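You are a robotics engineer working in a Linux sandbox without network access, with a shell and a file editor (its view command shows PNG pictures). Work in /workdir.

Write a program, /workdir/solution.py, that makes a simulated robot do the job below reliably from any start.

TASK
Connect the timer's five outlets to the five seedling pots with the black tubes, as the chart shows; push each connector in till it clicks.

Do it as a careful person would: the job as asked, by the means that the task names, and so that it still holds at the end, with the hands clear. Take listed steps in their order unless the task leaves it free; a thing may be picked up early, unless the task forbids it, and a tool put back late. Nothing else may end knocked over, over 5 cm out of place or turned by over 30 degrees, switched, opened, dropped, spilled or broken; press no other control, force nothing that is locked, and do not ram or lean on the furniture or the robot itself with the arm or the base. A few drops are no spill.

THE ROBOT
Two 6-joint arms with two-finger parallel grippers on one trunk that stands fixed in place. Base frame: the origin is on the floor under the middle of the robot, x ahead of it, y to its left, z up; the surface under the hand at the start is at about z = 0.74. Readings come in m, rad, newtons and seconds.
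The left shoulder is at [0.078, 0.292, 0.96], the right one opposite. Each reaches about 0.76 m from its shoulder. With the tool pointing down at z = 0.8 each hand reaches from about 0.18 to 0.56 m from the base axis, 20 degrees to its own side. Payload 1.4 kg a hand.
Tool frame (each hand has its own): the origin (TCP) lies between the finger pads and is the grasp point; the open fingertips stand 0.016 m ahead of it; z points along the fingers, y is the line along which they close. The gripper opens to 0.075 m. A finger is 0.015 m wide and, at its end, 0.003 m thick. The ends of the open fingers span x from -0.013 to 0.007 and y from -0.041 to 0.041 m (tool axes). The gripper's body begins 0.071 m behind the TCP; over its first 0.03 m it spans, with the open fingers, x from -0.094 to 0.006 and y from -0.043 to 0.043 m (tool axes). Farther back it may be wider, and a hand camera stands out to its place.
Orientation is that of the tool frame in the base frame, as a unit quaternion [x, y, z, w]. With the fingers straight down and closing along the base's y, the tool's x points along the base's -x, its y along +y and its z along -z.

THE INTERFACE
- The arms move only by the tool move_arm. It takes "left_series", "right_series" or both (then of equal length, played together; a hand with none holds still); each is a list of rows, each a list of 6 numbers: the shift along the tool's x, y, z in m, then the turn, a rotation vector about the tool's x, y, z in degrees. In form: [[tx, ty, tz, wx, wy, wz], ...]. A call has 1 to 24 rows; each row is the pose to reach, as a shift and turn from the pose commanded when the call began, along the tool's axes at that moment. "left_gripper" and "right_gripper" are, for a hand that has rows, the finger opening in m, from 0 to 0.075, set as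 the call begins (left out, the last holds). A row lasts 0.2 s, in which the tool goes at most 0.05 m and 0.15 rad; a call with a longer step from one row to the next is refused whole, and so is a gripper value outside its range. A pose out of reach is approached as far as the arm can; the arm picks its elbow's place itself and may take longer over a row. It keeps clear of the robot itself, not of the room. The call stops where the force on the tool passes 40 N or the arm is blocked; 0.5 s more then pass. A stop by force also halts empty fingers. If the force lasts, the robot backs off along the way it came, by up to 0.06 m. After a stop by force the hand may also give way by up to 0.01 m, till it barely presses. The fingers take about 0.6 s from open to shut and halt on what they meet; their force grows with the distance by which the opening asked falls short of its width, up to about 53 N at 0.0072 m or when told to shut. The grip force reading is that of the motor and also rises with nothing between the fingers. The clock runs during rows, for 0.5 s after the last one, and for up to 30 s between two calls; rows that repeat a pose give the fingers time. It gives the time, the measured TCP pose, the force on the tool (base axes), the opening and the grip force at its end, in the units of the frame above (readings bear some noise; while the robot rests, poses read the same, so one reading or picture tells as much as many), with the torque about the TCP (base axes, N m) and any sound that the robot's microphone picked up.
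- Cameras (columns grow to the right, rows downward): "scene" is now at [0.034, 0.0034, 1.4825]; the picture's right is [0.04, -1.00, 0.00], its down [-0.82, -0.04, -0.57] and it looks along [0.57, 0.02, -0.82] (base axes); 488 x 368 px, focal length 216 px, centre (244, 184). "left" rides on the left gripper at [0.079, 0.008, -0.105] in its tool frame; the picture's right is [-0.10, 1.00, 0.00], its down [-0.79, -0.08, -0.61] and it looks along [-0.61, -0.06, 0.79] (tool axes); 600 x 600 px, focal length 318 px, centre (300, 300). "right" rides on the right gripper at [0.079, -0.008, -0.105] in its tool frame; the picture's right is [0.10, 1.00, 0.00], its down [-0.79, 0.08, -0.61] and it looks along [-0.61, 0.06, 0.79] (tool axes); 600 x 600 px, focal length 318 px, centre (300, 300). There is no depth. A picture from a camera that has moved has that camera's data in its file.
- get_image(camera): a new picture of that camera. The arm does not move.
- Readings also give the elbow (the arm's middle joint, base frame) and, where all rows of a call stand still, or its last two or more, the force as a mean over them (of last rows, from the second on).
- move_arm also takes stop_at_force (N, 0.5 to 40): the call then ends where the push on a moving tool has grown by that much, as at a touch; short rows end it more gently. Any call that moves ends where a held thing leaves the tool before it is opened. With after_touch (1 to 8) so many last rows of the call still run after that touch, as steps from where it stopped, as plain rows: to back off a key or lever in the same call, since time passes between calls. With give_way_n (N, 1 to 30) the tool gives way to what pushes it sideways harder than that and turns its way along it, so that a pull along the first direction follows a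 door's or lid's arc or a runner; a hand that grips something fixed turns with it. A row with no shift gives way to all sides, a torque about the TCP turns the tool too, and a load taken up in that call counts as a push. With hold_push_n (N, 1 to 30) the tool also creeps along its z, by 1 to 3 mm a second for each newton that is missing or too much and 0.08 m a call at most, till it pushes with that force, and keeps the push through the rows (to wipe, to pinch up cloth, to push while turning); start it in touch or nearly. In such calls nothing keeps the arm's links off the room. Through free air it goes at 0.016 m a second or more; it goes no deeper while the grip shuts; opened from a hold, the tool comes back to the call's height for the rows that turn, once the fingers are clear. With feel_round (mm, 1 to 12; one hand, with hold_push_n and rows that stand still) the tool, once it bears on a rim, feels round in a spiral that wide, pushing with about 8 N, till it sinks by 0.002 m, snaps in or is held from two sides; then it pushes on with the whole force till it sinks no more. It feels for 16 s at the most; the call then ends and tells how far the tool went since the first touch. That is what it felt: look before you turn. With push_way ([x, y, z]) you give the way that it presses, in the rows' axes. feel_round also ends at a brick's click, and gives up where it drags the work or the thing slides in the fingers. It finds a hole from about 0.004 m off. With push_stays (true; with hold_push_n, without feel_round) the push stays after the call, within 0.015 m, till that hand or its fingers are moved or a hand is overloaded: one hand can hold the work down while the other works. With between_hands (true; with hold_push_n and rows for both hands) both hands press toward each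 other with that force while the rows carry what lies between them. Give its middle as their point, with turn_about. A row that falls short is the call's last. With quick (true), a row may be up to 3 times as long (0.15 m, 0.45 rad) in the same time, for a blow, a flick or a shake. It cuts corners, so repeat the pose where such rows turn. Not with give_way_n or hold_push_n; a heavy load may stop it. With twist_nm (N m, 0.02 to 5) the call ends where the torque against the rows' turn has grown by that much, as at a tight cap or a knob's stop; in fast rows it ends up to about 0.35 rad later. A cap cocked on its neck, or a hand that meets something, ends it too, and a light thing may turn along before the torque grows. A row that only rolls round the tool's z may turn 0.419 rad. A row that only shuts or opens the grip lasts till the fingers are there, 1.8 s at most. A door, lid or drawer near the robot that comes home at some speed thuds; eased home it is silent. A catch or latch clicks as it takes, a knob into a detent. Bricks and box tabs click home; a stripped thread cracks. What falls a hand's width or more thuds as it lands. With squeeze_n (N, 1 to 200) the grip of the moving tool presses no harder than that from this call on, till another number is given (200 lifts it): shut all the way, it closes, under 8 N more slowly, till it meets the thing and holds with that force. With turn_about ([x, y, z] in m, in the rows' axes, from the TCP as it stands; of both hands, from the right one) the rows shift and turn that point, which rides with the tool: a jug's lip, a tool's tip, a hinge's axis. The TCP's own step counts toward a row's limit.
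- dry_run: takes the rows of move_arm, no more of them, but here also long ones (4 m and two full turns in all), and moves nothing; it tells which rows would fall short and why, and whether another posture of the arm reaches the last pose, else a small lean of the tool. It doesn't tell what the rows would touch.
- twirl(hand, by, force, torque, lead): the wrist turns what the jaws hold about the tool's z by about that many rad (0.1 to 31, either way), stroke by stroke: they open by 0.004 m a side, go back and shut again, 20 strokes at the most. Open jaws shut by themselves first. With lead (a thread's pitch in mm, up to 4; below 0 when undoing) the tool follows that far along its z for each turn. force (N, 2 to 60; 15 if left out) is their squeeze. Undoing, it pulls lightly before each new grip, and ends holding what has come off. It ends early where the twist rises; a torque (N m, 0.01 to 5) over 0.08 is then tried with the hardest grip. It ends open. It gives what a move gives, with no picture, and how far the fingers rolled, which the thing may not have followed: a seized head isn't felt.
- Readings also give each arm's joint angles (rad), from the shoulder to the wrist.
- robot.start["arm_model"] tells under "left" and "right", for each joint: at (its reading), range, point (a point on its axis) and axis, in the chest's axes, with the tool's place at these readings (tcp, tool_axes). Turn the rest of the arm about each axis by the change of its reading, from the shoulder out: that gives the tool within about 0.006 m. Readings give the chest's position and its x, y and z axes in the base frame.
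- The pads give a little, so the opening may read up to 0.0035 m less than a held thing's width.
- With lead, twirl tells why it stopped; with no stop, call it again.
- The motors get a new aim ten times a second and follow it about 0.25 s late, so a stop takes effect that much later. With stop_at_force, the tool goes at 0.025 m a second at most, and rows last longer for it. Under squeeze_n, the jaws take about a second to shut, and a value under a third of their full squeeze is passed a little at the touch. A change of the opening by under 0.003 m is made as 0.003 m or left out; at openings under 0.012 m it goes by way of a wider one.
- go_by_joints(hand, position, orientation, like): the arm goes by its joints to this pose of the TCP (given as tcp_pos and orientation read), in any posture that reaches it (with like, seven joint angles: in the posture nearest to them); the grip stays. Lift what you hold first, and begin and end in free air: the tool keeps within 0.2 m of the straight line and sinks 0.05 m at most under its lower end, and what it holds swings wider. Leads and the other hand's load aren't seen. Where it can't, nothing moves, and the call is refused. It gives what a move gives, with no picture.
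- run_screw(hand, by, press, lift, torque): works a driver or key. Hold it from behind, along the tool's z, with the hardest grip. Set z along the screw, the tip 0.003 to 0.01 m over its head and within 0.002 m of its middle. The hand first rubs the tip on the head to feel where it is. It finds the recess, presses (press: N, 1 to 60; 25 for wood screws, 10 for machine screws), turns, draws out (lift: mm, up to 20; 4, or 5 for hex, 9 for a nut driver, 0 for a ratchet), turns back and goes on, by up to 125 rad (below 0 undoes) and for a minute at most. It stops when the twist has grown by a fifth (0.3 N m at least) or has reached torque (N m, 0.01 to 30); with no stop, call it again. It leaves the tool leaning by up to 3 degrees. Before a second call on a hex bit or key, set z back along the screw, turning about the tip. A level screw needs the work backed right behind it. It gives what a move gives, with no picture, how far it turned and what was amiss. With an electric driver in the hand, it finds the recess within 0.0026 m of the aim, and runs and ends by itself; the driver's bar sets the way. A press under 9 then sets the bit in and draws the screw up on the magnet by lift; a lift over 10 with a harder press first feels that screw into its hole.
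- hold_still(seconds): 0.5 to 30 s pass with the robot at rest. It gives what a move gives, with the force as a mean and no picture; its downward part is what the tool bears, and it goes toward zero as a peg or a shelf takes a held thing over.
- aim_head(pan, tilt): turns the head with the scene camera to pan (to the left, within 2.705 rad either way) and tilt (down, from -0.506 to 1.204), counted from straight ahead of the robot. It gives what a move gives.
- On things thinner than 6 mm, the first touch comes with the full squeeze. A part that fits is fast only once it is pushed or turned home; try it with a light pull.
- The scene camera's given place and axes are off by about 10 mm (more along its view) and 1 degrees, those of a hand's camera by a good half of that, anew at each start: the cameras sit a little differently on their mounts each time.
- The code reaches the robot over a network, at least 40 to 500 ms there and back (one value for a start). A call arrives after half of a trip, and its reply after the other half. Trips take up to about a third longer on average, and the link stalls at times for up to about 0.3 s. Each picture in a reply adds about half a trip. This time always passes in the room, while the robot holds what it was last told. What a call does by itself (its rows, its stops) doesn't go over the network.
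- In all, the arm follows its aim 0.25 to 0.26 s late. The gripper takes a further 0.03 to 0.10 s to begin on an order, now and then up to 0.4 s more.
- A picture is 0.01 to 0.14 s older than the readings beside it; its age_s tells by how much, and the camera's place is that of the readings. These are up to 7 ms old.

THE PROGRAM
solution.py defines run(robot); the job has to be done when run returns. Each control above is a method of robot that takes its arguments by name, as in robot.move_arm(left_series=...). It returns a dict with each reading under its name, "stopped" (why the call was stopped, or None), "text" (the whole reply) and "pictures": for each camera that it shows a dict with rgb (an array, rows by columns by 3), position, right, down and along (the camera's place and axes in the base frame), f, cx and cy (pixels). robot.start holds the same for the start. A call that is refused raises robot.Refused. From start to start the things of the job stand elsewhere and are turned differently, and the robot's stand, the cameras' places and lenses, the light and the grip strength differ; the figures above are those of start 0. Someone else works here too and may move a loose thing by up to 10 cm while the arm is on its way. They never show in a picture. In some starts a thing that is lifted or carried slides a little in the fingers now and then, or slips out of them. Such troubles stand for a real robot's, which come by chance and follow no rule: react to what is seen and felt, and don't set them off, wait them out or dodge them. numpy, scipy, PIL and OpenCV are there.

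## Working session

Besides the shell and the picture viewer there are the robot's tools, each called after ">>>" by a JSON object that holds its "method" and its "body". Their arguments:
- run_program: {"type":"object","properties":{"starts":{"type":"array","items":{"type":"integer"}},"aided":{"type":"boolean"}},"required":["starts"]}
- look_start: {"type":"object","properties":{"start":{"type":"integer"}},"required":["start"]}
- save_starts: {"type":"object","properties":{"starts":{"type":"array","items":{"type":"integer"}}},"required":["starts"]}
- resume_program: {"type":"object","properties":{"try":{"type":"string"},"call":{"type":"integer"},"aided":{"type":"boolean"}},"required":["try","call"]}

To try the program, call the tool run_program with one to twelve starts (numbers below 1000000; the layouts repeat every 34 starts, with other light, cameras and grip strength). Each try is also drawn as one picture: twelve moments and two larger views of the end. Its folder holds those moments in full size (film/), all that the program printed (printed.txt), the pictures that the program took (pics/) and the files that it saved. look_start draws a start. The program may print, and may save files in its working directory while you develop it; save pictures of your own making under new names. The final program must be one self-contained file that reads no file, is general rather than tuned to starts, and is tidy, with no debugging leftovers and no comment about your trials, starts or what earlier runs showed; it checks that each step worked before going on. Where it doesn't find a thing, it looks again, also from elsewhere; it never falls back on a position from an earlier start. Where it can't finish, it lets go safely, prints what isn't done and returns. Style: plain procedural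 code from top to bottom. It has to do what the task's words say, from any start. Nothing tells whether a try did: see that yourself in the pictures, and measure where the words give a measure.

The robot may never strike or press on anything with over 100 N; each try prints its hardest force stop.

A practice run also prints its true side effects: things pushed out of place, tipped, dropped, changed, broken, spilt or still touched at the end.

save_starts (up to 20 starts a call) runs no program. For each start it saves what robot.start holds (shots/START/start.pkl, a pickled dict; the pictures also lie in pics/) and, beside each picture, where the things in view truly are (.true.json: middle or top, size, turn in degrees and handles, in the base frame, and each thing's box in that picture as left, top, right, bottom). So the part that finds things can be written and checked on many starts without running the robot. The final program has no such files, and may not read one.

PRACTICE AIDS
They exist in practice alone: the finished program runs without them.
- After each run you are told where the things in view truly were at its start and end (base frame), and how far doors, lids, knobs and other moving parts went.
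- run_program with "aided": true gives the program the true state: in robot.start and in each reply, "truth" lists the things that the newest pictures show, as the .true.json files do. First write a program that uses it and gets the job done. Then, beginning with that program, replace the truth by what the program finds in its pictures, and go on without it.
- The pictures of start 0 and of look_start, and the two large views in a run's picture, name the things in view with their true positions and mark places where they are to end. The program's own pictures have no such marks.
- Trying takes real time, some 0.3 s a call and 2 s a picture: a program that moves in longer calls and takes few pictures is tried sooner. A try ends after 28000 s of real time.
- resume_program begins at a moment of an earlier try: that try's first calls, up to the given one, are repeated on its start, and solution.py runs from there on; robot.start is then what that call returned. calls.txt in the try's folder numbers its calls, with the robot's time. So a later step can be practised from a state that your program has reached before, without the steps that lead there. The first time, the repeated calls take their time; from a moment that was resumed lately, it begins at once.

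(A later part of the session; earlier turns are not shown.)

```bash
cd /workdir && cat dev/p/80_act.py
```

```text
# ---------------------------------------------------------------- taking hold

def holding(job, side):
    """Whether a hand still has the connector that it took."""
    if side in job.holds and job.reading[side + '_opening'] < 0.009:
        job.loose = SimpleNamespace(centre=hand_pose(job, side)[0], yaw=job.holds.pop(side).lying.yaw)
        note('   LOST', side)  #D
    return side in job.holds


def make_room(job, side, place):
    """Move the other hand outward if it is over the place where this hand is to work."""
    other = OTHER[side]
    position, axes = hand_pose(job, other)
    short = 0.24 - (position[1] - place[1]) * OUTWARD[other]
    if short > 0.02:
        move(job, {other: [(position + short * OUTWARD[other] * LEFT, axes)]})


def still_plugged(job, hole):
    """Whether a connector is seen in a hole. A finger may have hidden it from above, so a hand goes and looks closely."""
    if max(seated(job, view, hole) for view in job.above.values()) > 0.3:
        return True
    side = hand_for(job, hole, HOLES[hole, 1])
    make_room(job, side, on_board(job, HOLES[hole]))
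    view = classify(look_from(job, side, (-0.1, HOLES[hole, 1], 0.89), 0, 30, 1))
    note('   CLOSE', hole, round(float(seated(job, view, hole)), 2))  #D
    return seated(job, view, hole) > 0.3


def survey(job, look):
    """Look down on the table with both hands: which connectors are still plugged in, and which lie free."""
    move(job, {side: overhead(job, side, look) for side in SIDES}, WIDE, rest=1)
    job.above = {side: register(job, take_picture(job, side)) for side in SIDES}
    for side, view in job.above.items():
        corner = on_board(job, [-0.02, 0.15 + 0.24 * OUTWARD[side], LYING_Z - job.cal[2]])
        table = rectify(view, view.rgb, corner, -0.004 * FORWARD, -0.004 * LEFT, (60, 75))
        if table.any(2).mean() > 0.3:
            view.arm.gray = np.median(table[table.any(2)], axis=0)
        classify(view)
    note('   seated', {hole: [round(seated(job, view, hole), 2) for view in job.above.values()] for hole in job.plugged})  #D
    for line in job.lines:
        for hole in job.plugged & {line.outlet, line.socket}:
            if look == 0 and not still_plugged(job, hole):
                job.plugged.remove(hole)
                line.patience = 0
    job.free = merge([c for view in job.above.values() for c in find_connectors(job, view)])
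    if LOG: pickle.dump(SimpleNamespace(**{**vars(job), 'robot': None, 'above': {s: SimpleNamespace(**{k: (a.astype(np.float16) if isinstance(a, np.ndarray) and a.size > 1e4 else a) for k, a in vars(v).items() if k not in ('rgb', 'lit', 'weight', 'orange')}) for s, v in job.above.items()}}), open('job%04d.pkl' % job.calls, 'wb'))  #D
    note('SURVEY', len(job.free), 't', job.reading['time_s'], 'plugged', job.plugged, [describe(job, c) for c in job.free])  #D


def pick(job, connector, grasp):
    """Close in on a connector with the hand's camera and shut the fingers on it. Returns it as last seen, or None."""
    side, target = grasp.side, connector
    note('PICK', describe(job, connector), side, grasp.twist, grasp.tilt, grasp.lean, 'call', job.calls)  #D
    make_room(job, side, connector.centre)
    for _ in range(3):
        position, axes = grasp_pose(connector, grasp)
        if collides(job, position, axes, grasp.opening, 0.001):
            return None
        move(job, {side: transit(job, side, position + 0.075 * UP, axes)}, grasp.opening, rest=1)
        sightings = find_connectors(job, register(job, take_picture(job, side)), connector)
        sightings = [c for c in sightings if min(job.free, key=lambda old: difference(old, c)) is target]
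        seen = min(sightings, key=lambda c: difference(c, connector), default=None)
        note('   hover', seen and (describe(job, seen), mm(seen.centre - connector.centre), round(seen.score, 2)), 'call', job.calls)  #D
        if seen is None or difference(seen, connector) > 0.045:
            return None
        settled, connector = difference(seen, connector) < 0.015, seen
        if settled:
            break
    position, axes = grasp_pose(connector, grasp)
    if np.linalg.norm(hand_pose(job, side)[0] - position - 0.075 * UP) > 0.03:
        return None
    if not move(job, {side: [(position + 0.025 * UP, axes)]}, speed=0.02, free=False):
        return None
    for height, speed in ((0.016, 0.025), (0.009, 0.025), (0.003, 0.005), (-0.002, 0.0015)):
        if hand_pose(job, side)[0][2] > position[2] + height + 0.022 or not steer(job, side, position + height * UP, axes, speed):
            return None
        note('   down', mm(hand_pose(job, side)[0] - position), job.reading[side + '_wrist_force'])  #D
    opening = set_grip(job, side, 0.0)
    note('   grip', opening, 'at', mm((hand_pose(job, side)[0] - position) @ connector_axes(connector.yaw)))  #D
    return connector if opening > 0.009 else None


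def inspect(hold, view):
    """Find the held nipple's tip in the tool frame; it is None if the connector does not sit well enough for pushing.

    A tail that stands high was lifted by its tube while the nose lay on the table.
    """
    position, axes = grasp_pose(SimpleNamespace(centre=np.zeros(3), yaw=0.0), PLAIN_GRASP)
    centre = hold.ahead * FORWARD - position
    (aside, above), score = find_root(view, view.tcp + view.tool @ (centre @ axes), view.tool @ axes.T)
    note('   held ahead', mm(hold.ahead), 'aside', mm(aside), 'above', mm(above), 'score', round(score, 2), 'call', view.call)  #D
    rise = min(above, 0.0015 - above)
    sound = score > 0.45 and abs(aside) < 0.0019 and -0.0041 < above < 0.0045 and abs(hold.ahead) < 0.006
    hold.tip, hold.droop = (centre + [NOSE, 0, rise]) @ axes if sound else None, np.degrees((above - rise) / (2 * NOSE))


def let_go(job, side):
    job.holds.pop(side, None)
    set_grip(job, side, min(job.reading[side + '_opening'] + 0.013, 0.026))
    position, axes = hand_pose(job, side)
    away = -0.025 if from_board(job, position)[0] > -0.05 else 0.0
    move(job, {side: [(position + [away, 0, 0.035], axes), (position + [away, 0, 0.07], axes)]}, speed=0.025, free=False)


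def take(job, connector, grasp):
    """Pick a connector up. Its hold has a tip only if it is fit for pushing home. Returns whether it is held."""
    side, lying = grasp.side, pick(job, connector, grasp)
    job.tried.append((connector.centre, grasp))
    if lying is None:
        let_go(job, side)
        return False
    job.free = [c for c in job.free if c is not connector]
    tcp, tool = pose = hand_pose(job, side)
    ahead = (grasp_pose(lying, grasp)[0] - tcp) @ heading(lying.yaw)
    hold = job.holds[side] = SimpleNamespace(lying=lying, pose=pose, ahead=ahead, tip=None)
    move(job, {side: [(tcp + 0.025 * UP, tool)]}, speed=0.02, free=False, rest=1)
    if holding(job, side) and grasp.firm and job.reading[side + '_opening'] < 0.0138:
        inspect(hold, placed(take_picture(job, side), job.cal))
    return holding(job, side)


def lay_down(job, side, taker, pivot, length, longest):
    """Lay the held connector where the taker's hand can get it well, with its tube drawn out from a pivot."""
    here, here_axes = hand_pose(job, side)
    spot, position, axes = choose_spot(job, side, taker, pivot, length, longest)
    note('   lay down at', describe(job, spot))  #D
    make_room(job, side, position)
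    height = max(here[2], 0.83 if np.linalg.norm(position - here) > 0.08 else 0.78)
    clear = min(here[0], job.cal[0] - 0.06)
    move(job, {side: [(np.r_[here[:2], max(here[2], 0.78)], here_axes), (np.r_[clear, here[1], height], here_axes),
                      (np.r_[position[:2], height], axes), (position + 0.001 * UP, axes)]}, speed=0.025, free=False)
    if holding(job, side):
        job.loose = spot
    let_go(job, side)


def lay_aside(job, side):
    """Pull the held end of a loose tube some way on, into the open, and lay it down."""
    taker = nearer_hand(job.holds[side].lying)
    lay_down(job, side, taker, hand_pose(job, side)[0] - 0.5 * OUTWARD[taker] * LEFT, 0.53, 0.75)


def draw_out(job, side):
    """Draw the held tube lengthwise from among the others, and lift it till it hangs. Returns whether it is still held.

    The hand stays low for as long as it can, so that no tube that lies on top is lifted and thrown.
    """
    (here, axes), out = hand_pose(job, side), OUTWARD[side]
    x, along = np.clip(here[0], 0.25, job.cal[0] - 0.1), tool_axes(90 * out, TILT)
    over_plugs = any(out * (HOLES[hole, 1] - from_board(job, here)[1]) > -0.03 for hole in job.plugged)
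    first, height = (np.r_[x, here[1] - 0.01 * out, 0.855], 0.86) if over_plugs else (np.r_[x, here[1] + 0.05 * out, 0.8], 0.81)
    far = np.array([x, job.cal[1] + 0.8 * out, height])
    while out * (far - first)[1] > 0.03 and not reaches(job, side, far + 0.02 * out * LEFT, along):
        far = far - 0.02 * out * LEFT
    route = [(first, axes), (far, along), hanging_pose(job, side, np.array([x, job.cal[1] + 0.58 * out, 0]), 0.04)]
    return move(job, {side: route}, speed=0.03, free=False) and holding(job, side)


def hoist(job, side):
    """Lift the held tube close to the board till it hangs, which fetches its other end back from beyond the open table."""
    (here, axes), out, x = hand_pose(job, side), OUTWARD[side], job.cal[0] - 0.06
    route = [(np.r_[x, here[1] - 0.05 * out, 0.9], axes), hanging_pose(job, side, np.array([x, here[1] - 0.2 * out, 0]), 0.06)]
    note('   HOIST')  #D
    make_room(job, side, route[1][0])
    return move(job, {side: route}, speed=0.02, free=False) and holding(job, side)


def pay_out(job, side, foot, hole):
    """Set the lower end of the hanging tube down, and bring the held end in an arc about it in front of a hole."""
    (top, top_axes), (goal, goal_axes) = hanging_pose(job, side, foot), waiting_pose(job, side, hole)
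    make_room(job, side, min(foot, goal, key=lambda place: OUTWARD[side] * place[1]))
    here, here_axes = hand_pose(job, side)
    lift = 0.08 if np.linalg.norm(top - here) > 0.35 else 0.04
    route = [(here + (lift - 0.04) * UP, here_axes), hanging_pose(job, side, foot, lift)]
    for k in np.linspace(0, 1, 7):
        chord = top + k * (goal - top) - foot
        length = (1 - k) * np.linalg.norm(top - foot) + k * np.linalg.norm(goal - foot) - 0.05 * np.sin(np.pi * k)
        route.append((foot + chord * length / np.linalg.norm(chord), turn(k * turn_vector(goal_axes @ top_axes.T)) @ top_axes))
    return move(job, {side: route}, speed=0.03, free=False) and holding(job, side)


def tethered(job, side, anchor, way):
    """Draw the held connector lightly away from a plugged one: if both belong to one tube, that holds the hand back."""
    hold, tail, yaw = job.holds[side], on_board(job, HOLES[anchor] - 0.03 * FORWARD), 98 * way
    direction = 0.995 * heading(yaw) + 0.1 * UP
    axes = turn(UP * np.radians(yaw - hold.lying.yaw)) @ hold.pose[1]
    route = [(np.r_[hold.pose[0][:2], 0.82], hold.pose[1])] + [(tail + (TAUT + extra) * direction, axes) for extra in (-0.05, 0.035)]
    move(job, {side: route}, speed=0.02, free=False, rest=1)
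    reached = np.linalg.norm(hand_pose(job, side)[0] - tail)
    note('   TETHER', mm(reached), job.reading[side + '_wrist_force'], job.reading[side + '_opening'])  #D
    move(job, {side: [(tail + (TAUT - 0.085) * direction, axes)]}, speed=0.03, free=False)
    return holding(job, side) and abs(reached - TAUT) < 0.018


# ---------------------------------------------------------------- plugging in

def nose_place(job, side, hole):
    """Where the held nipple's tip is, measured from a hole."""
    tcp, tool = hand_pose(job, side)
    return from_board(job, tcp + tool @ job.holds[side].tip) - HOLES[hole]


def nose_pose(job, side, hole, *place):
    """The hand's pose that puts the held nipple's tip at this place, square to the board."""
    axes = tool_axes(np.degrees(job.cal[3]), TILT + job.holds[side].droop)
    return on_board(job, HOLES[hole] + place) - axes @ job.holds[side].tip, axes


def nose_jacobian(job, side):
    jacobian = kinematics(job.arms[side], joints(job, side))[2]
    jacobian[:3] += np.cross(jacobian[3:].T, hand_pose(job, side)[1] @ job.holds[side].tip).T
    return jacobian


def relax(job, side):
    play(job, {side: [joints(job, side) - job.arms[side].lag.mean(0)]})


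def slide(job, side, hole, places, push):
    """Lead the nipple's tip through places while it bears on the board with a push (N)."""
    arm, q, path = job.arms[side], joints(job, side), []
    load = push @ nose_jacobian(job, side)[:3] / STIFFNESS
    for place in places:
        last, q = q, solve(job, side, *nose_pose(job, side, hole, *place), q)[0]
        path.append(q + load - arm.lag.mean(0) + np.tanh((q - last) / 0.002) * (arm.lag[0] - arm.lag[1]) / 2)
    return play(job, {side: path}, speed=0.025)


def seek(job, side, hole, lift):
    """Stroke up and down over the hole with a light push, a little more to the side each time, till the nipple is caught."""
    if not move(job, {side: [nose_pose(job, side, hole, x, 0, lift - SIGHT * x) for x in (-0.022, -0.012)]}, speed=0.02, free=False):
        return False
    if not move(job, {side: [nose_pose(job, side, hole, 0.001, 0, lift)]}, speed=0.005, free=False):
        return False
    play(job, {side: [job.arms[side].command + LIGHT_PUSH * nose_jacobian(job, side)[0] / STIFFNESS] * 2}, speed=0.015)
    places, drag, sideways = [nose_place(job, side, hole)], 0.75, 0.0
    level = lift - SIGHT * places[0][0]
    way = 1 if places[0][2] < level else -1
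    note('   touch', mm(places[0]), 'level', mm(level))  #D
    for aside in SEARCH * OUTWARD[side]:
        if places[-1][0] > min(0.004 + places[0][0], 0.01) + 0.002 or abs(places[-1][2] - level) > 0.009:
            return False
        goal = np.array([places[-1][0], aside, level + 0.0033 * way])
        path = np.linspace(places[-1], goal, 10)
        path[1:-1] += 0.0025 * np.array([[0, np.cos(k * np.pi / 2), np.sin(k * np.pi / 2)] for k in range(8)])
        if not slide(job, side, hole, path, np.array([LIGHT_PUSH, sideways, drag * way])):
            return False
        places.append(nose_place(job, side, hole))
        note('   stroke', mm(goal[1:]), 'drag', round(drag, 1), 'side', round(sideways, 1), '->', mm(places[-1]))  #D
        sunk = max(place[0] for place in places[-2:]) - min(place[0] for place in places) > 0.0022
        if len(places) > 2 and drag > 2.2 and abs(places[-1][2] - places[-2][2]) < (0.0043 if sunk else 0.003):
            return abs(places[-1][1]) < 0.0055 and abs(places[-1][2] - level) < 0.006
        drag = np.clip(drag + 280 * way * (goal[2] - places[-1][2]), 0, 2.6)
        sideways, way = np.clip(sideways + 120 * (aside - places[-1][1]), -1.2, 1.2), -way
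    return False


def one_newton(job, side):
    """How far the joints' command has to lie beyond their place for each newton that the nose pushes into the board."""
    jacobian = nose_jacobian(job, side)
    return np.linalg.solve(jacobian, np.r_[0.0006 * FORWARD, 0, 0, 0]) + jacobian[0] / STIFFNESS


def push_home(job, side, hole):
    """Push firmly, rocking the connector about its tip, and harder as long as it is on its way in. Returns whether it clicked."""
    start, jacobian, newton = nose_place(job, side, hole), nose_jacobian(job, side), one_newton(job, side)
    rest = solve(job, side, *nose_pose(job, side, hole, *start), joints(job, side))[0] - job.arms[side].lag.mean(0)
    rocking = [np.linalg.solve(jacobian, 0.05 * np.array([0, 0, 0, 0, np.cos(a), np.sin(a)])) for a in np.arange(6) * np.pi / 3]

    def push(force):
        path = [rest + force * newton + rock for rock in rocking] + [rest + force * newton, rest + 4 * newton]
        done = play(job, {side: path}, speed=0.03)
        note('   push', force, mm(nose_place(job, side, hole) - start), job.heard, job.reading[side + '_opening'], done)  #D
        return done, nose_place(job, side, hole) - start

    job.heard = ''
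    for force in (16, 19, 24):
        done, shift = push(force)
        if 'snap' in job.heard:
            if not done or shift[0] < 0.0065:
                push(16)  # it has clicked, but may stand a little short of home
            return True
        if not done or np.linalg.norm(shift[1:]) > 0.005 or not 0.0017 < shift[0] < 0.012:
            break
    return False


def waiting_pose(job, side, hole):
    return nose_pose(job, side, hole, -0.04, -0.032 * OUTWARD[side], 0.85 - job.cal[2] - HOLES[hole, 2])


def carry(job, side, hole):
    """Bring the held connector in front of a hole. The hand goes near the board before it turns, so that the tube's bow sweeps less."""
    (here, here_axes), (place, axes) = hand_pose(job, side), waiting_pose(job, side, hole)
    make_room(job, side, place)
    route = [(np.r_[min(here[0], place[0]), here[1], max(here[2], 0.85)], here_axes),
             (np.r_[place[0] - 0.01, 0.75 * here[1] + 0.25 * place[1], place[2]], here_axes), (place, axes)]
    return move(job, {side: route}, speed=0.03) and holding(job, side)


def insert(job, side, hole):
    """Push the held connector into the hole before which it waits, and let go of it. Returns whether it clicked."""
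    note('INSERT', side, hole, 't', job.reading['time_s'], 'call', job.calls)  #D
    hold = job.holds[side]
    for beside, lift in ((0.021, 0.0013), (0.025, 0.0038), (0.019, -0.0012), (0.023, 0.0013)):
        route = [nose_pose(job, side, hole, -0.025, -(beside + extra) * OUTWARD[side], 0.013) for extra in (0.009, 0)]
        if not move(job, {side: route}, speed=0.03, rest=1) or not holding(job, side):
            return False
        view = register(job, take_picture(job, side))
        inspect(hold, view)
        if hold.tip is None:
            return False
        if hole in view.holes:
            clicked = seek(job, side, hole, lift) and push_home(job, side, hole)
            relax(job, side)
            if clicked:
                job.plugged.add(hole)
                let_go(job, side)
                return True
            if not holding(job, side):
                return False
            move(job, {side: [nose_pose(job, side, hole, -0.022, *nose_place(job, side, hole)[1:])]}, speed=0.01, free=False)
    return False


def unplug(job, side, hole):
    """Take hold of a plugged connector and pull it out. Returns whether it is free and held."""
    def plugged_pose(drop=0.0):
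        connector = SimpleNamespace(centre=on_board(job, HOLES[hole] + [-0.014, 0, -drop]), yaw=np.degrees(job.cal[3]))
        return connector, grasp_pose(connector, PLAIN_GRASP)

    note('UNPLUG', side, hole, 'call', job.calls)  #D
    position, axes = plugged_pose()[1]
    make_room(job, side, position)
    move(job, {side: transit(job, side, position + [-0.025, 0, 0.05], axes)}, 0.025, rest=1)
    register(job, take_picture(job, side))
    position, axes = plugged_pose()[1]
    arrived = move(job, {side: [(position + [-0.012, 0, 0.022], axes)]}, speed=0.02, free=False)
    arrived = arrived and all(steer(job, side, position + height * np.array([-0.4, 0, 1]), axes) for height in (0.012, 0.005, 0.001, 0))
    if arrived and set_grip(job, side, 0.0) > 0.009:
        note('   grip', job.reading[side + '_opening'], 'at', mm(hand_pose(job, side)[0] - position))  #D
        lying, pose = plugged_pose(job.cal[2] + HOLES[hole, 2] - LYING_Z)
        ahead, tip = (position - hand_pose(job, side)[0])[0], (on_board(job, HOLES[hole] + 0.009 * FORWARD) - position) @ axes
        job.holds[side] = SimpleNamespace(lying=lying, pose=pose, ahead=ahead, tip=tip, droop=0.0)
        rest, newton = joints(job, side) - job.arms[side].lag.mean(0), one_newton(job, side)
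        for force in (10, 16, 22, 28):
            play(job, {side: [rest - force * newton] * 2}, speed=0.02)
            note('   pull', force, mm(nose_place(job, side, hole)), job.reading[side + '_opening'])  #D
            if nose_place(job, side, hole)[0] < -0.003 and holding(job, side):
                job.plugged.remove(hole)
                return move(job, {side: [(position + [-0.045, 0, 0.02], axes)]}, speed=0.02, free=False) and holding(job, side)
        relax(job, side)
    let_go(job, side)
    return False
```

```bash
cd /workdir && python3 dev/sm.py 033_start58 033_start60; ls runs/033_start58 | head -30; grep -n "SURVEY" runs/033_start58/log.txt | cut -c1-400
```

```text
== 033_start58
LINES [(0, 7, 'left'), (2, 8, 'left'), (3, 6, 'left'), (1, 5, 'left'), (4, 9, 'right')] [0.4529 0.1416 0.7751 0.0032]
t43 f10 p0 #28 L(-64 200 y90 c0.14) h g12.5 land0 (-125 -308) -347.6 IN0 s....P!
t113 f9 p1 #60 R(-111 -355 y-77 c0.10) h g12.5 T501 IN7 s...P!
t161 f8 p2 #88 L(-216 126 y89 c0.07)[-15 36 10] h g10.9 land2 (-125 -380) -380.0 IN2 s....P!
t235 f7 p3 #120 R(-104 -406 y-65 c0.10) h g10.9 T505 IN8 s.....P!
t289 f6 p4 #150 L(-13 356 y67 c0.13)[-30 36 0] h g12.1 land3 (-155 344) 383.8 IN3 s......P!
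t354 f5 p5 #183 L(-148 346 y71 c0.09) h g12.5 T502 IN6 s...P!
t404 f4 p6 #211 L(-112 209 y53 c0.14) h g12.5 land1 (-125 416) 456.2 IN1 UNFIT(-0.0 -3.2 -5.6 0.69) lay(-72 -91 y-84)
t451 f4 p6 #234 L(-129 397 y79 c0.12) h g12.5 land1 (-155 416) 456.2 IN1 s...P!
t508 f3 p7 #263 L(-145 413 y67 c0.12) h g11.7 T499 IN5 s...P!
t556 f2 p8 #291 R(-160 -202 y-83 c0.33)[30 36 0] h g12.1 land4 (-140 -372) -372.4 <302:pop> IN4 UNFIT(-0.3 -2.0 -8.6 0.65) lay(-107 97 y86) CLOSE 2 0.0
t610 f4 p7! | UNPLUG right 8 call 317
t627 f4 p7! | UNPLUG right 8 call 330
t642 f4 p7! | UNPLUG right 8 call 343
t659 f4 p7! | UNPLUG right 8 call 356
t675 f4 p7! | UNPLUG right 8 call 369
== 033_start60
LINES [(0, 7, 'left'), (3, 6, 'left'), (1, 5, 'left'), (2, 8, 'right'), (4, 9, 'right')] [0.5168 0.041 0.7753 0.0079]
t42 f10 p0 #28 L(-193 244 y93 c0.04) h g12.5 land0 (-110 -308) -347.6 <42:thud> IN0 s...P!
t113 f7 p1! #59 R(-110 -354 y-76 c0.09) h g12.5 T501 IN7 s...P!
t163 f6 p2! #87 L(-30 180 y88 c0.09)[-15 36 -10] h g12.2 land3 (-125 344) 383.8 IN3 s...P!
t222 f5 p3! #117 L(-117 315 y54 c0.06) h g12.0 T499 IN6 s...P!
t272 f4 p4! #145 L(-80 267 y87 c0.10) h g12.5 land1 (-140 416) 456.2 IN1 s...P!
t330 f3 p5! #174 L(-172 349 y54 c0.04) h g12.5 T498 IN5 s...P!
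t379 f2 p6! #202 R(-140 -289 y-90 c0.12) h g12.5 land2 (-110 -380) -380.0 IN2 s...P!
t438 f1 p7! #232 R(-97 -371 y-60 c0.06) h g12.5 T499 IN8 s...P!
t486 f0 p8!
t490 f0 p8!
t494 f0 p8!
t497 f0 p8!
t500 f0 p8!
calls.txt
film
film.png
job0028.pkl
job0060.pkl
job0088.pkl
job0120.pkl
job0150.pkl
job0183.pkl
job0211.pkl
job0234.pkl
job0263.pkl
job0291.pkl
job0317.pkl
job0330.pkl
job0343.pkl
job0356.pkl
job0369.pkl
log.txt
pics
printed.txt
solution.py
view0005.pkl
view0007.pkl
view0009.pkl
view0011.pkl
view0013.pkl
view0016.pkl
view0018.pkl
view0020.pkl
47:SURVEY 10 t 43.4 plugged set() ['(-243 -271 -0 y-97 c0.05)', '(-216 126 -0 y90 c0.05)', '(-156 -206 -0 y-95 c0.11)', '(-135 298 -0 y87 c0.10)', '(-106 214 -0 y65 c0.19)', '(-162 -375 -0 y-81 c0.08)', '(-90 -158 -0 y-91 c0.13)', '(-64 200 -0 y90 c0.14)', '(-62 -306 -0 y-90 c0.07)', '(-13 339 -0 y92 c0.08)']
81:SURVEY 9 t 113.8 plugged {0} ['(-243 -271 -0 y-97 c0.05)', '(-156 -206 -0 y-95 c0.63)', '(-216 127 -0 y90 c0.05)', '(-135 299 -0 y87 c0.15)', '(-162 -375 -0 y-81 c0.08)', '(-106 214 -0 y66 c0.20)', '(-111 -355 -0 y-77 c0.10)', '(-91 -140 -0 y-89 c0.13)', '(-13 355 -0 y67 c0.12)']
114:SURVEY 8 t 161.3 plugged {0, 7} ['(-243 -272 -0 y-97 c0.03)', '(-216 126 -0 y89 c0.07)', '(-159 -200 -0 y-77 c0.09)', '(-135 299 -0 y88 c0.11)', '(-161 -375 -0 y-81 c0.06)', '(-106 214 -0 y64 c0.19)', '(-91 -140 -0 y-90 c0.16)', '(-13 356 -0 y67 c0.12)']
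148:SURVEY 7 t 235.4 plugged {0, 2, 7} ['(-243 -271 -0 y-97 c0.04)', '(-134 300 -0 y88 c0.10)', '(-107 214 -0 y64 c0.18)', '(-104 -406 -0 y-65 c0.10)', '(-13 356 -0 y67 c0.12)', '(-91 -140 -0 y-89 c0.10)', '(-160 -203 -0 y-81 c0.44)']
182:SURVEY 6 t 289.5 plugged {0, 8, 2, 7} ['(-243 -271 -0 y-97 c0.03)', '(-134 301 -0 y88 c0.14)', '(-107 214 -0 y63 c0.19)', '(-91 -139 -0 y-89 c0.10)', '(-13 356 -0 y67 c0.13)', '(-160 -202 -0 y-83 c0.27)']
218:SURVEY 5 t 354.9 plugged {0, 2, 3, 7, 8} ['(-243 -271 -0 y-96 c0.06)', '(-134 301 -0 y88 c0.15)', '(-148 346 -0 y71 c0.09)', '(-107 214 -0 y63 c0.15)', '(-160 -202 -0 y-83 c0.26)']
250:SURVEY 4 t 404.1 plugged {0, 2, 3, 6, 7, 8} ['(-243 -271 -0 y-97 c0.05)', '(-134 301 -0 y88 c0.13)', '(-112 209 -0 y53 c0.14)', '(-160 -202 -0 y-83 c0.26)']
278:SURVEY 4 t 451.7 plugged {0, 2, 3, 6, 7, 8} ['(-135 301 -0 y88 c0.76)', '(-129 397 -0 y79 c0.12)', '(-68 -88 -0 y-86 c0.24)', '(-160 -202 -0 y-83 c0.26)']
309:SURVEY 3 t 508.1 plugged {0, 1, 2, 3, 6, 7, 8} ['(-134 301 -0 y88 c0.12)', '(-145 413 -0 y67 c0.12)', '(-160 -202 -0 y-83 c0.32)']
341:SURVEY 2 t 556.6 plugged {0, 1, 2, 3, 5, 6, 7, 8} ['(-134 301 -0 y88 c0.14)', '(-160 -202 -0 y-83 c0.33)']
374:SURVEY 4 t 610.1 plugged {0, 1, 3, 5, 6, 7, 8} ['(-143 -261 -0 y-123 c0.50)', '(-111 -270 -0 y-25 c0.10)', '(-113 63 -0 y-139 c1.06)', '(-83 108 -0 y45 c0.39)']
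386:SURVEY 4 t 627.0 plugged {0, 1, 3, 5, 6, 7, 8} ['(-144 -260 -0 y-119 c0.67)', '(-111 -270 -0 y-25 c0.12)', '(-83 107 -0 y48 c0.44)', '(-114 57 -0 y-139 c0.91)']
398:SURVEY 4 t 642.9 plugged {0, 1, 3, 5, 6, 7, 8} ['(-115 67 -0 y-142 c0.92)', '(-143 -262 -0 y-123 c0.56)', '(-110 -270 -0 y-25 c0.08)', '(-83 108 -0 y42 c0.62)']
410:SURVEY 4 t 659.2 plugged {0, 1, 3, 5, 6, 7, 8} ['(-143 -261 -0 y-121 c0.46)', '(-111 -270 -0 y-24 c0.06)', '(-114 64 -0 y-140 c1.15)', '(-84 108 -0 y45 c0.46)']
422:SURVEY 4 t 675.3 plugged {0, 1, 3, 5, 6, 7, 8} ['(-143 -261 -0 y-123 c0.57)', '(-111 -270 -0 y-24 c0.07)', '(-113 64 -0 y-140 c1.08)', '(-83 108 -0 y45 c0.47)']
```

```bash
cd /workdir && sed -n 338,400p runs/033_start58/log.txt | cut -c1-260; python3 dev/vw.py 033_start58 s28 s211 s291 s317
```

```text
   holes right call 291 [4] of 6 dots
   absorbed 1 points, rms px 0.05 local [ 0.3 -0.4  0.1 -0.5 -0.5 -0.8]
   seated {0: [np.float32(1.0), np.float32(1.0)], 1: [np.float32(1.0), np.float32(1.0)], 2: [np.float32(1.0), np.float32(1.0)], 3: [np.float32(1.0), np.float32(1.0)], 5: [np.float32(1.0), np.float32(0.08)], 6: [np.float32(1.0), np.float32(1.0)], 7: [np.float32
SURVEY 2 t 556.6 plugged {0, 1, 2, 3, 5, 6, 7, 8} ['(-134 301 -0 y88 c0.14)', '(-160 -202 -0 y-83 c0.33)']
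   urgent []
PICK (-160 -202 -0 y-83 c0.33) right 30 36.0 0 call 291
   moved right call 292 t 561.3 err [-3.3  0.2  0.1] surprise [ 7. -2.  4.  5. -4.  6.] [ 1  1  1 -1  1  1]
   holes right call 293 [9] of 8 dots
   absorbed 1 points, rms px 0.12 local [-0.8 -0.7 -0.9  0.7  1.  -1.5]
   hover ('(-162 -201 -0 y-81 c0.52)', array([-2.,  1.,  0.]), np.float64(0.73)) call 293
   down [-0.5  0.2 15.6] [0.0, 0.4, 1.8]
   down [-0.2 -0.2  8.5] [1.2, 0.8, -0.4]
   down [ 0.6 -0.8  3.8] [-0.5, -1.8, 1.3]
   down [-0.7 -1.6 -0.6] [-0.4, -0.6, 2.1]
   grip 0.0121 at [0.3 0.3 0.2]
   held ahead -0.3 aside 1.4 above -1.0 score 0.53 call 301
LAND right 4 (-140 -372 -0 y-75 c0.00) -372.4 True
   call 302 t 576.3 ['heard: pop, pop']
INSERT right 4 t 588.5 call 305
   moved right call 306 t 590.2 err [-3.5  0.  -4.7] surprise [ 6.  5. 11. -8.  2.  6.] [-1 -1  1 -1 -1 -1]
   holes right call 307 [4] of 10 dots
   absorbed 1 points, rms px 0.09 local [-0.   1.8 -0.6  0.3  0.2  0.7]
   held ahead -0.3 aside -2.0 above -8.6 score 0.65 call 307
   lay down at (-107 97 -0 y86 c0.00)
   moved left call 308 t 592.0 err [-0.1  1.6 -1.5] surprise [-6.  1.  4. -9. -4. -4.] [-1  1 -1 -1 -1 -1]
   moved left call 313 t 606.7 err [-3.9 -1.2 -0.2] surprise [ -1. -18.  13.   3.   0.  -1.] [ 1 -1  1  1  1  1]
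   moved right call 313 t 606.7 err [-0.8 -0.7  0.1] surprise [-0. -6.  4.  0. -3. -5.] [-1 -1  1  1  1  1]
   holes left call 314 [4] of 9 dots
   absorbed 1 points, rms px 0.08 local [ 0.5  0.3  0.3 -0.  -1.2  1.5]
   holes right call 315 [4] of 11 dots
   absorbed 1 points, rms px 0.14 local [-0.6  1.1 -0.   1.6  1.   2.2]
   seated {0: [np.float32(0.99), np.float32(1.0)], 1: [np.float32(1.0), np.float32(1.0)], 2: [np.float32(0.0), np.float32(0.0)], 3: [np.float32(1.0), np.float32(1.0)], 5: [np.float32(1.0), np.float32(0.09)], 6: [np.float32(1.0), np.float32(1.0)], 7: [np.float3
   moved left call 316 t 610.1 err [ 2.4 -1.   1.5] surprise [  0.   8. -12.   4.   2.   3.] [ 1  1 -1 -1  1  1]
   holes left call 317 [4] of 10 dots
   absorbed 1 points, rms px 0.09 local [ 0.4  1.3 -0.   1.  -0.3  1. ]
   CLOSE 2 0.0
SURVEY 4 t 610.1 plugged {0, 1, 3, 5, 6, 7, 8} ['(-143 -261 -0 y-123 c0.50)', '(-111 -270 -0 y-25 c0.10)', '(-113 63 -0 y-139 c1.06)', '(-83 108 -0 y45 c0.39)']
UNPLUG right 8 call 317
   moved right call 318 t 613.8 err [ 0.3 -0.5  0.2] surprise [-0. -2.  4. -6.  2.  4.] [-1  1  1 -1  1 -1]
   holes right call 319 [4, 9] of 13 dots
   absorbed 2 points, rms px 0.06 local [-0.9  0.9  1.2  1.1  0.1  1.4]
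   moved left call 328 t 627.0 err [ 1.1 -0.3  1.2] surprise [ 6.  5. -9.  6.  5.  5.] [-1  1 -1  1  1 -1]
   moved right call 328 t 627.0 err [-1.5  1.2  2.5] surprise [ 7. -5. -6. 10.  2.  7.] [-1 -1 -1  1 -1 -1]
   holes left call 329 [4] of 3 dots
   absorbed 1 points, rms px 0.05 local [ 0.1 -0.2  0.4 -1.6 -0.7 -0.1]
   holes right call 330 [2, 4, 9] of 8 dots
   absorbed 3 points, rms px 0.04 local [-0.  -0.3 -0.1 -1.   0.3  0.2]
   seated {0: [np.float32(1.0), np.float32(1.0)], 1: [np.float32(1.0), np.float32(1.0)], 3: [np.float32(1.0), np.float32(1.0)], 5: [np.float32(0.34), np.float32(0.0)], 6: [np.float32(1.0), np.float32(0.0)], 7: [np.float32(0.0), np.float32(1.0)], 8: [np.float32
SURVEY 4 t 627.0 plugged {0, 1, 3, 5, 6, 7, 8} ['(-144 -260 -0 y-119 c0.67)', '(-111 -270 -0 y-25 c0.12)', '(-83 107 -0 y48 c0.44)', '(-114 57 -0 y-139 c0.91)']
UNPLUG right 8 call 330
   moved right call 331 t 631.1 err [-0.1 -0.1  1.4] surprise [-2. -5.  3. -2.  1.  4.] [ 1  1  1 -1  1  1]
   holes right call 332 [4, 9] of 13 dots
   absorbed 2 points, rms px 0.06 local [ 0.2 -1.1  0.7  1.1 -0.5 -1.7]
   moved left call 341 t 642.9 err [ 2.3  0.6 -0.5] surprise [-3.  3.  1. -9. -6. -9.] [ 1  1 -1  1  1  1]
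   moved right call 341 t 642.9 err [-1.6  0.9 -0.5] surprise [ 4.  4. -6.  5. -4.  2.] [ 1  1 -1  1 -1  1]
   holes left call 342 [2, 4] of 12 dots
   absorbed 2 points, rms px 0.06 local [ 0.8  0.2  0.5 -0.3 -2.   1.2]
   holes right call 343 [2, 4, 9] of 17 dots
   absorbed 3 points, rms px 0.04 local [ 0.7 -0.2  0.8 -0.4 -2.1 -0.2]
   seated {0: [np.float32(0.99), np.float32(1.0)], 1: [np.float32(1.0), np.float32(1.0)], 3: [np.float32(1.0), np.float32(1.0)], 5: [np.float32(1.0), np.float32(1.0)], 6: [np.float32(1.0), np.float32(1.0)], 7: [np.float32(1.0), np.float32(1.0)], 8: [np.float32
SURVEY 4 t 642.9 plugged {0, 1, 3, 5, 6, 7, 8} ['(-115 67 -0 y-142 c0.92)', '(-143 -262 -0 y-123 c0.56)', '(-110 -270 -0 y-25 c0.08)', '(-83 108 -0 y42 c0.62)']
UNPLUG right 8 call 343
   moved right call 344 t 647.2 err [ 0.8 -1.9  1.1] surprise [-4. -4. -1.  3.  4. -2.] [-1  1  1 -1  1 -1]
```

View /workdir/tmp/a.png

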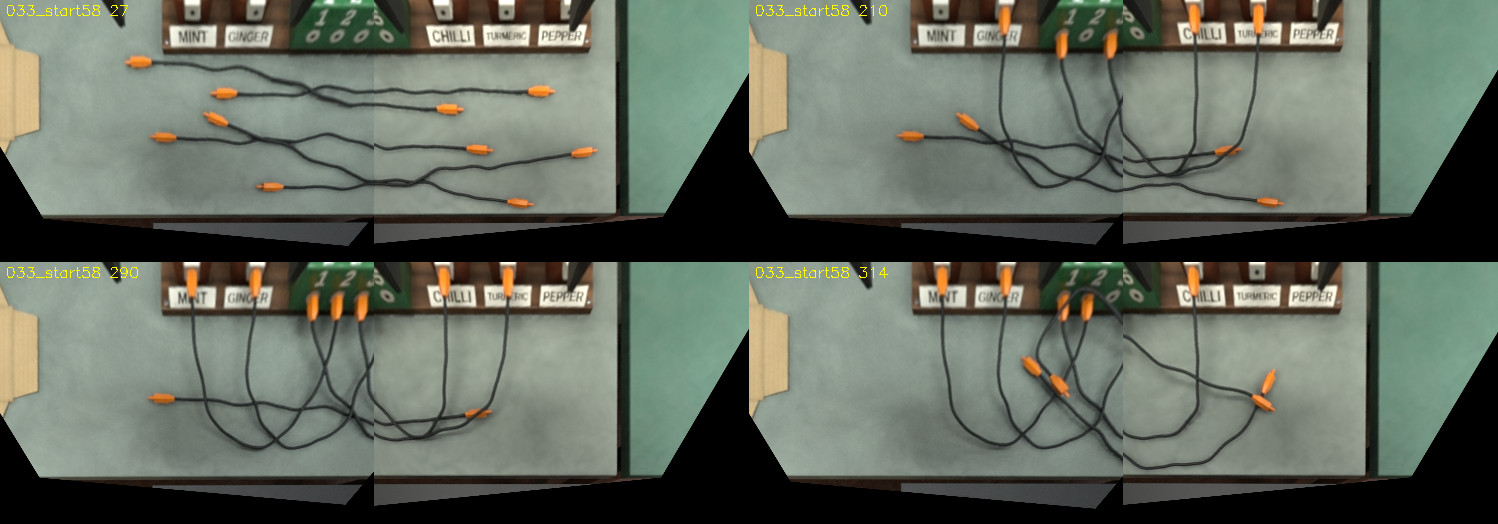

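```bash
cd /workdir && grep "seated" runs/033_start58/log.txt | sed 's/np.float32//g' | tail -6; python3 dev/vw.py 033_start58 293 301 314 315 319
```

```text
   seated {0: [(1.0), (1.0)], 1: [(1.0), (1.0)], 2: [(1.0), (1.0)], 3: [(1.0), (1.0)], 5: [(1.0), (0.08)], 6: [(1.0), (1.0)], 7: [(1.0), (1.0)], 8: [(0.41), (1.0)]}
   seated {0: [(0.99), (1.0)], 1: [(1.0), (1.0)], 2: [(0.0), (0.0)], 3: [(1.0), (1.0)], 5: [(1.0), (0.09)], 6: [(1.0), (1.0)], 7: [(1.0), (1.0)], 8: [(0.45), (0.01)]}
   seated {0: [(1.0), (1.0)], 1: [(1.0), (1.0)], 3: [(1.0), (1.0)], 5: [(0.34), (0.0)], 6: [(1.0), (0.0)], 7: [(0.0), (1.0)], 8: [(0.0), (0.0)]}
   seated {0: [(0.99), (1.0)], 1: [(1.0), (1.0)], 3: [(1.0), (1.0)], 5: [(1.0), (1.0)], 6: [(1.0), (1.0)], 7: [(1.0), (1.0)], 8: [(0.25), (0.0)]}
   seated {0: [(1.0), (1.0)], 1: [(1.0), (1.0)], 3: [(1.0), (1.0)], 5: [(1.0), (0.02)], 6: [(1.0), (1.0)], 7: [(1.0), (1.0)], 8: [(0.48), (0.0)]}
   seated {0: [(1.0), (1.0)], 1: [(1.0), (1.0)], 3: [(1.0), (1.0)], 5: [(1.0), (0.59)], 6: [(1.0), (1.0)], 7: [(1.0), (1.0)], 8: [(0.52), (0.0)]}
```

View /workdir/tmp/a.png

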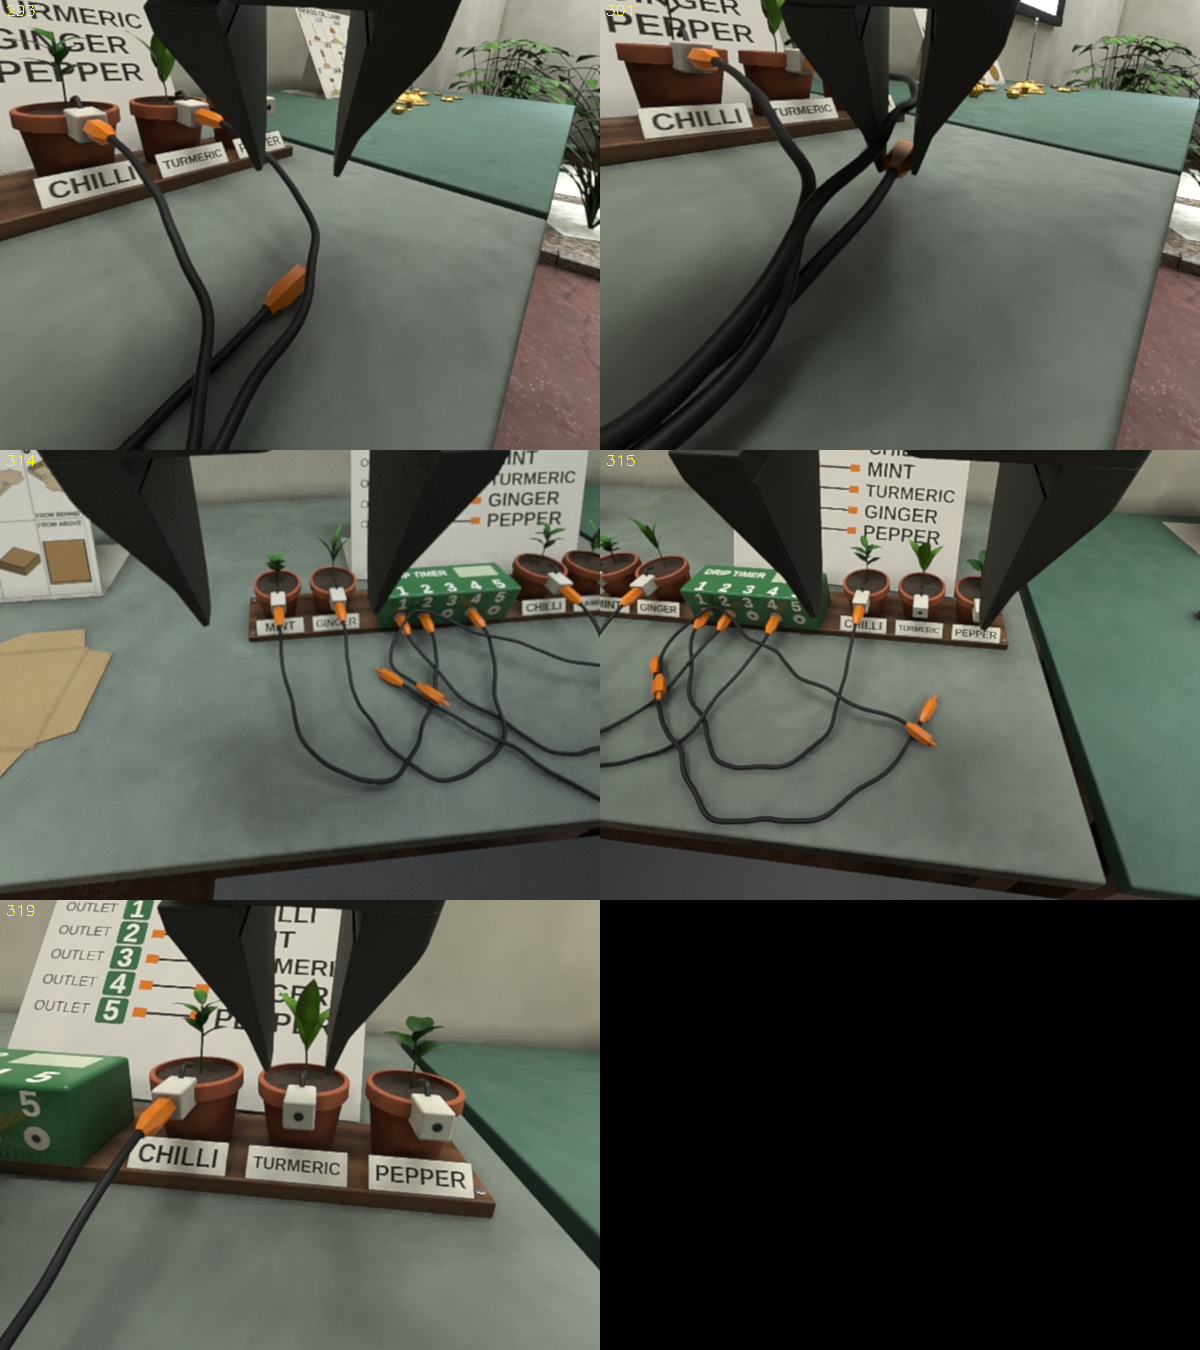

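```bash
cd /workdir && sed -n 45,85p runs/033_start60/log.txt | cut -c1-420; python3 dev/vw.py 033_start60 s28 s59 s87; cat tmp/res.py; sed -n 28,46p runs/033_start60/calls.txt | cut -c1-150
```

```text
   absorbed 9 points, rms px 0.05 local [ 0.5 -0.5  0.8  0.9 -2.  -1.3]
   seated {}
SURVEY 10 t 42.6 plugged set() ['(-193 244 -0 y93 c0.04)', '(-200 177 -0 y95 c0.55)', '(-165 -260 -0 y-82 c0.09)', '(-187 -328 -0 y-86 c0.05)', '(-140 -289 -0 y-90 c0.11)', '(-130 217 -0 y89 c0.11)', '(-87 -241 -0 y-90 c0.14)', '(-82 265 -0 y90 c0.10)', '(-47 -326 -0 y-91 c0.11)', '(-30 180 -0 y88 c0.06)']
   urgent []
PICK (-193 244 -0 y93 c0.04) left 0 36.0 0 call 28
   moved left call 29 t 48.8 err [-0.5 -0.9 -0.9] surprise [ 5. -4.  9. -9.  1.  0.] [ 1  1  1 -1  1  1]
   holes left call 30 [] of 4 dots
   hover ('(-199 245 -0 y93 c0.01)', array([-5.7,  1.1,  0. ]), np.float64(0.91)) call 30
   down [-1.1 -0.2 17.5] [-1.0, 0.8, 0.9]
   down [0.2 0.2 8.1] [-0.2, -0.4, 0.3]
   down [-0.5  0.8  3.6] [-0.4, -0.4, 1.1]
   down [-1.   0.1 -0.3] [0.3, 0.4, 3.5]
   grip 0.0125 at [ 1.   1.4 -0.3]
   held ahead -1.0 aside 0.8 above -0.6 score 0.67 call 38
LAND left 0 (-110 -308 -0 y-75 c0.00) -347.6 True
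   moved right call 41 t 72.6 err [-0.3 -0.2 -0.3] surprise [ 0. -0.  0.  1.  3. -5.] [-1  1 -1  1 -1 -1]
   call 42 t 78.2 ['heard: thud, thud']
INSERT left 0 t 88.9 call 44
   moved left call 45 t 90.5 err [ 1.8 -0.5  2.8] surprise [-2. -5. -5.  5. -5. -1.] [-1 -1  1 -1 -1 -1]
   holes left call 46 [0, 2, 3, 4, 6] of 16 dots
   absorbed 5 points, rms px 0.1 local [-0.  -1.  -0.3  0.6  0.2 -1.8]
   held ahead -1.0 aside 0.4 above -1.6 score 0.64 call 46
   touch [-0.3 -0.4  1.6] level 1.4
   stroke [ 0.7 -1.9] drag 0.8 side 0.0 -> [-0.3 -0.7  0.5]
   stroke [0.7 4.7] drag 1.4 side 0.2 -> [0.9 1.2 1.3]
   stroke [ 0.7 -1.9] drag 2.4 side 0.1 -> [0.6 0.8 0.2]
   call 53 t 107.2 ['heard: snap']
   push 16 [ 8.5 -1.5  0.2] snap 0.0125 True
   moved left call 57 t 113.9 err [-0.5 -3.  -0.8] surprise [16. -7.  8. -7.  7. 15.] [-1 -1 -1  1 -1 -1]
   moved right call 57 t 113.9 err [-1.   1.8  0.9] surprise [ 7.  1. -4.  5. -1.  4.] [ 1  1 -1  1  1  1]
   holes left call 58 [1, 2, 3, 4, 5, 6, 7] of 22 dots
   absorbed 7 points, rms px 0.08 local [ 0.2  0.   0.7  0.9 -1.3 -1.1]
   holes right call 59 [1, 2, 3, 6, 7, 8, 9] of 15 dots
   absorbed 7 points, rms px 0.05 local [ 0.4 -0.5  0.5  0.8 -1.5 -1.5]
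   seated {0: [np.float32(1.0), np.float32(1.0)]}
SURVEY 7 t 113.9 plugged {0} ['(-139 -289 -0 y-90 c0.72)', '(-130 217 -0 y90 c0.09)', '(-87 -241 -0 y-90 c0.13)', '(-110 -354 -0 y-76 c0.09)', '(-82 265 -0 y90 c0.11)', '(-47 -326 -0 y-91 c0.09)', '(-30 180 -0 y89 c0.06)']
   mate (-110 -307 -0 y-75 c0.00) [(-0.043, '(-110 -354 -0 y-76 c0.09)'), (0.037, '(-139 -289 -0 y-90 c0.72)'), (0.071, '(-47 -326 -0 y-91 c0.09)')]
PICK (-110 -354 -0 y-76 c0.09) right 0 36.0 0 call 59
   moved right call 60 t 119.5 err [ 0.3 -0.3  1.1] surprise [ 0. -2.  0.  2.  2.  2.] [-1  1  1 -1  1  1]
   holes right call 61 [] of 2 dots
   hover ('(-113 -356 -0 y-78 c0.01)', array([-3.3, -2.2,  0. ]), np.float64(0.9)) call 61
from PIL import Image
IMS = []
def resumed(robot, path):
    job = pickle.load(open('/workdir/runs/' + path, 'rb')); job.robot, job.reading = robot, robot.start
    for v in job.above.values(): v.bare = v.bare.astype(np.float32)
    return job
def snap(job):
    p = job.robot.get_image(camera='scene')['pictures']['scene']['rgb']
    IMS.append(np.array(Image.fromarray(np.asarray(p, np.uint8)[120:290, 110:380]).resize((405, 255), Image.BICUBIC)))
    ims = IMS + [0 * IMS[0]] * (-len(IMS) % 3)
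    Image.fromarray(np.vstack([np.hstack(ims[i:i + 3]) for i in range(0, len(ims), 3)])).save('seq.png')
28 43.3 s get_image
29 48.8 s move_arm
30 49.0 s get_image
31 52.6 s move_arm
32 53.4 s move_arm
33 54.3 s move_arm
34 55.4 s move_arm
35 56.9 s move_arm
36 58.4 s move_arm
37 59.6 s move_arm
38 59.8 s get_image
39 65.6 s move_arm
40 69.8 s move_arm
41 72.6 s move_arm
42 78.2 s move_arm
43 83.9 s move_arm
44 88.9 s move_arm
45 90.5 s move_arm
46 90.7 s get_image
```

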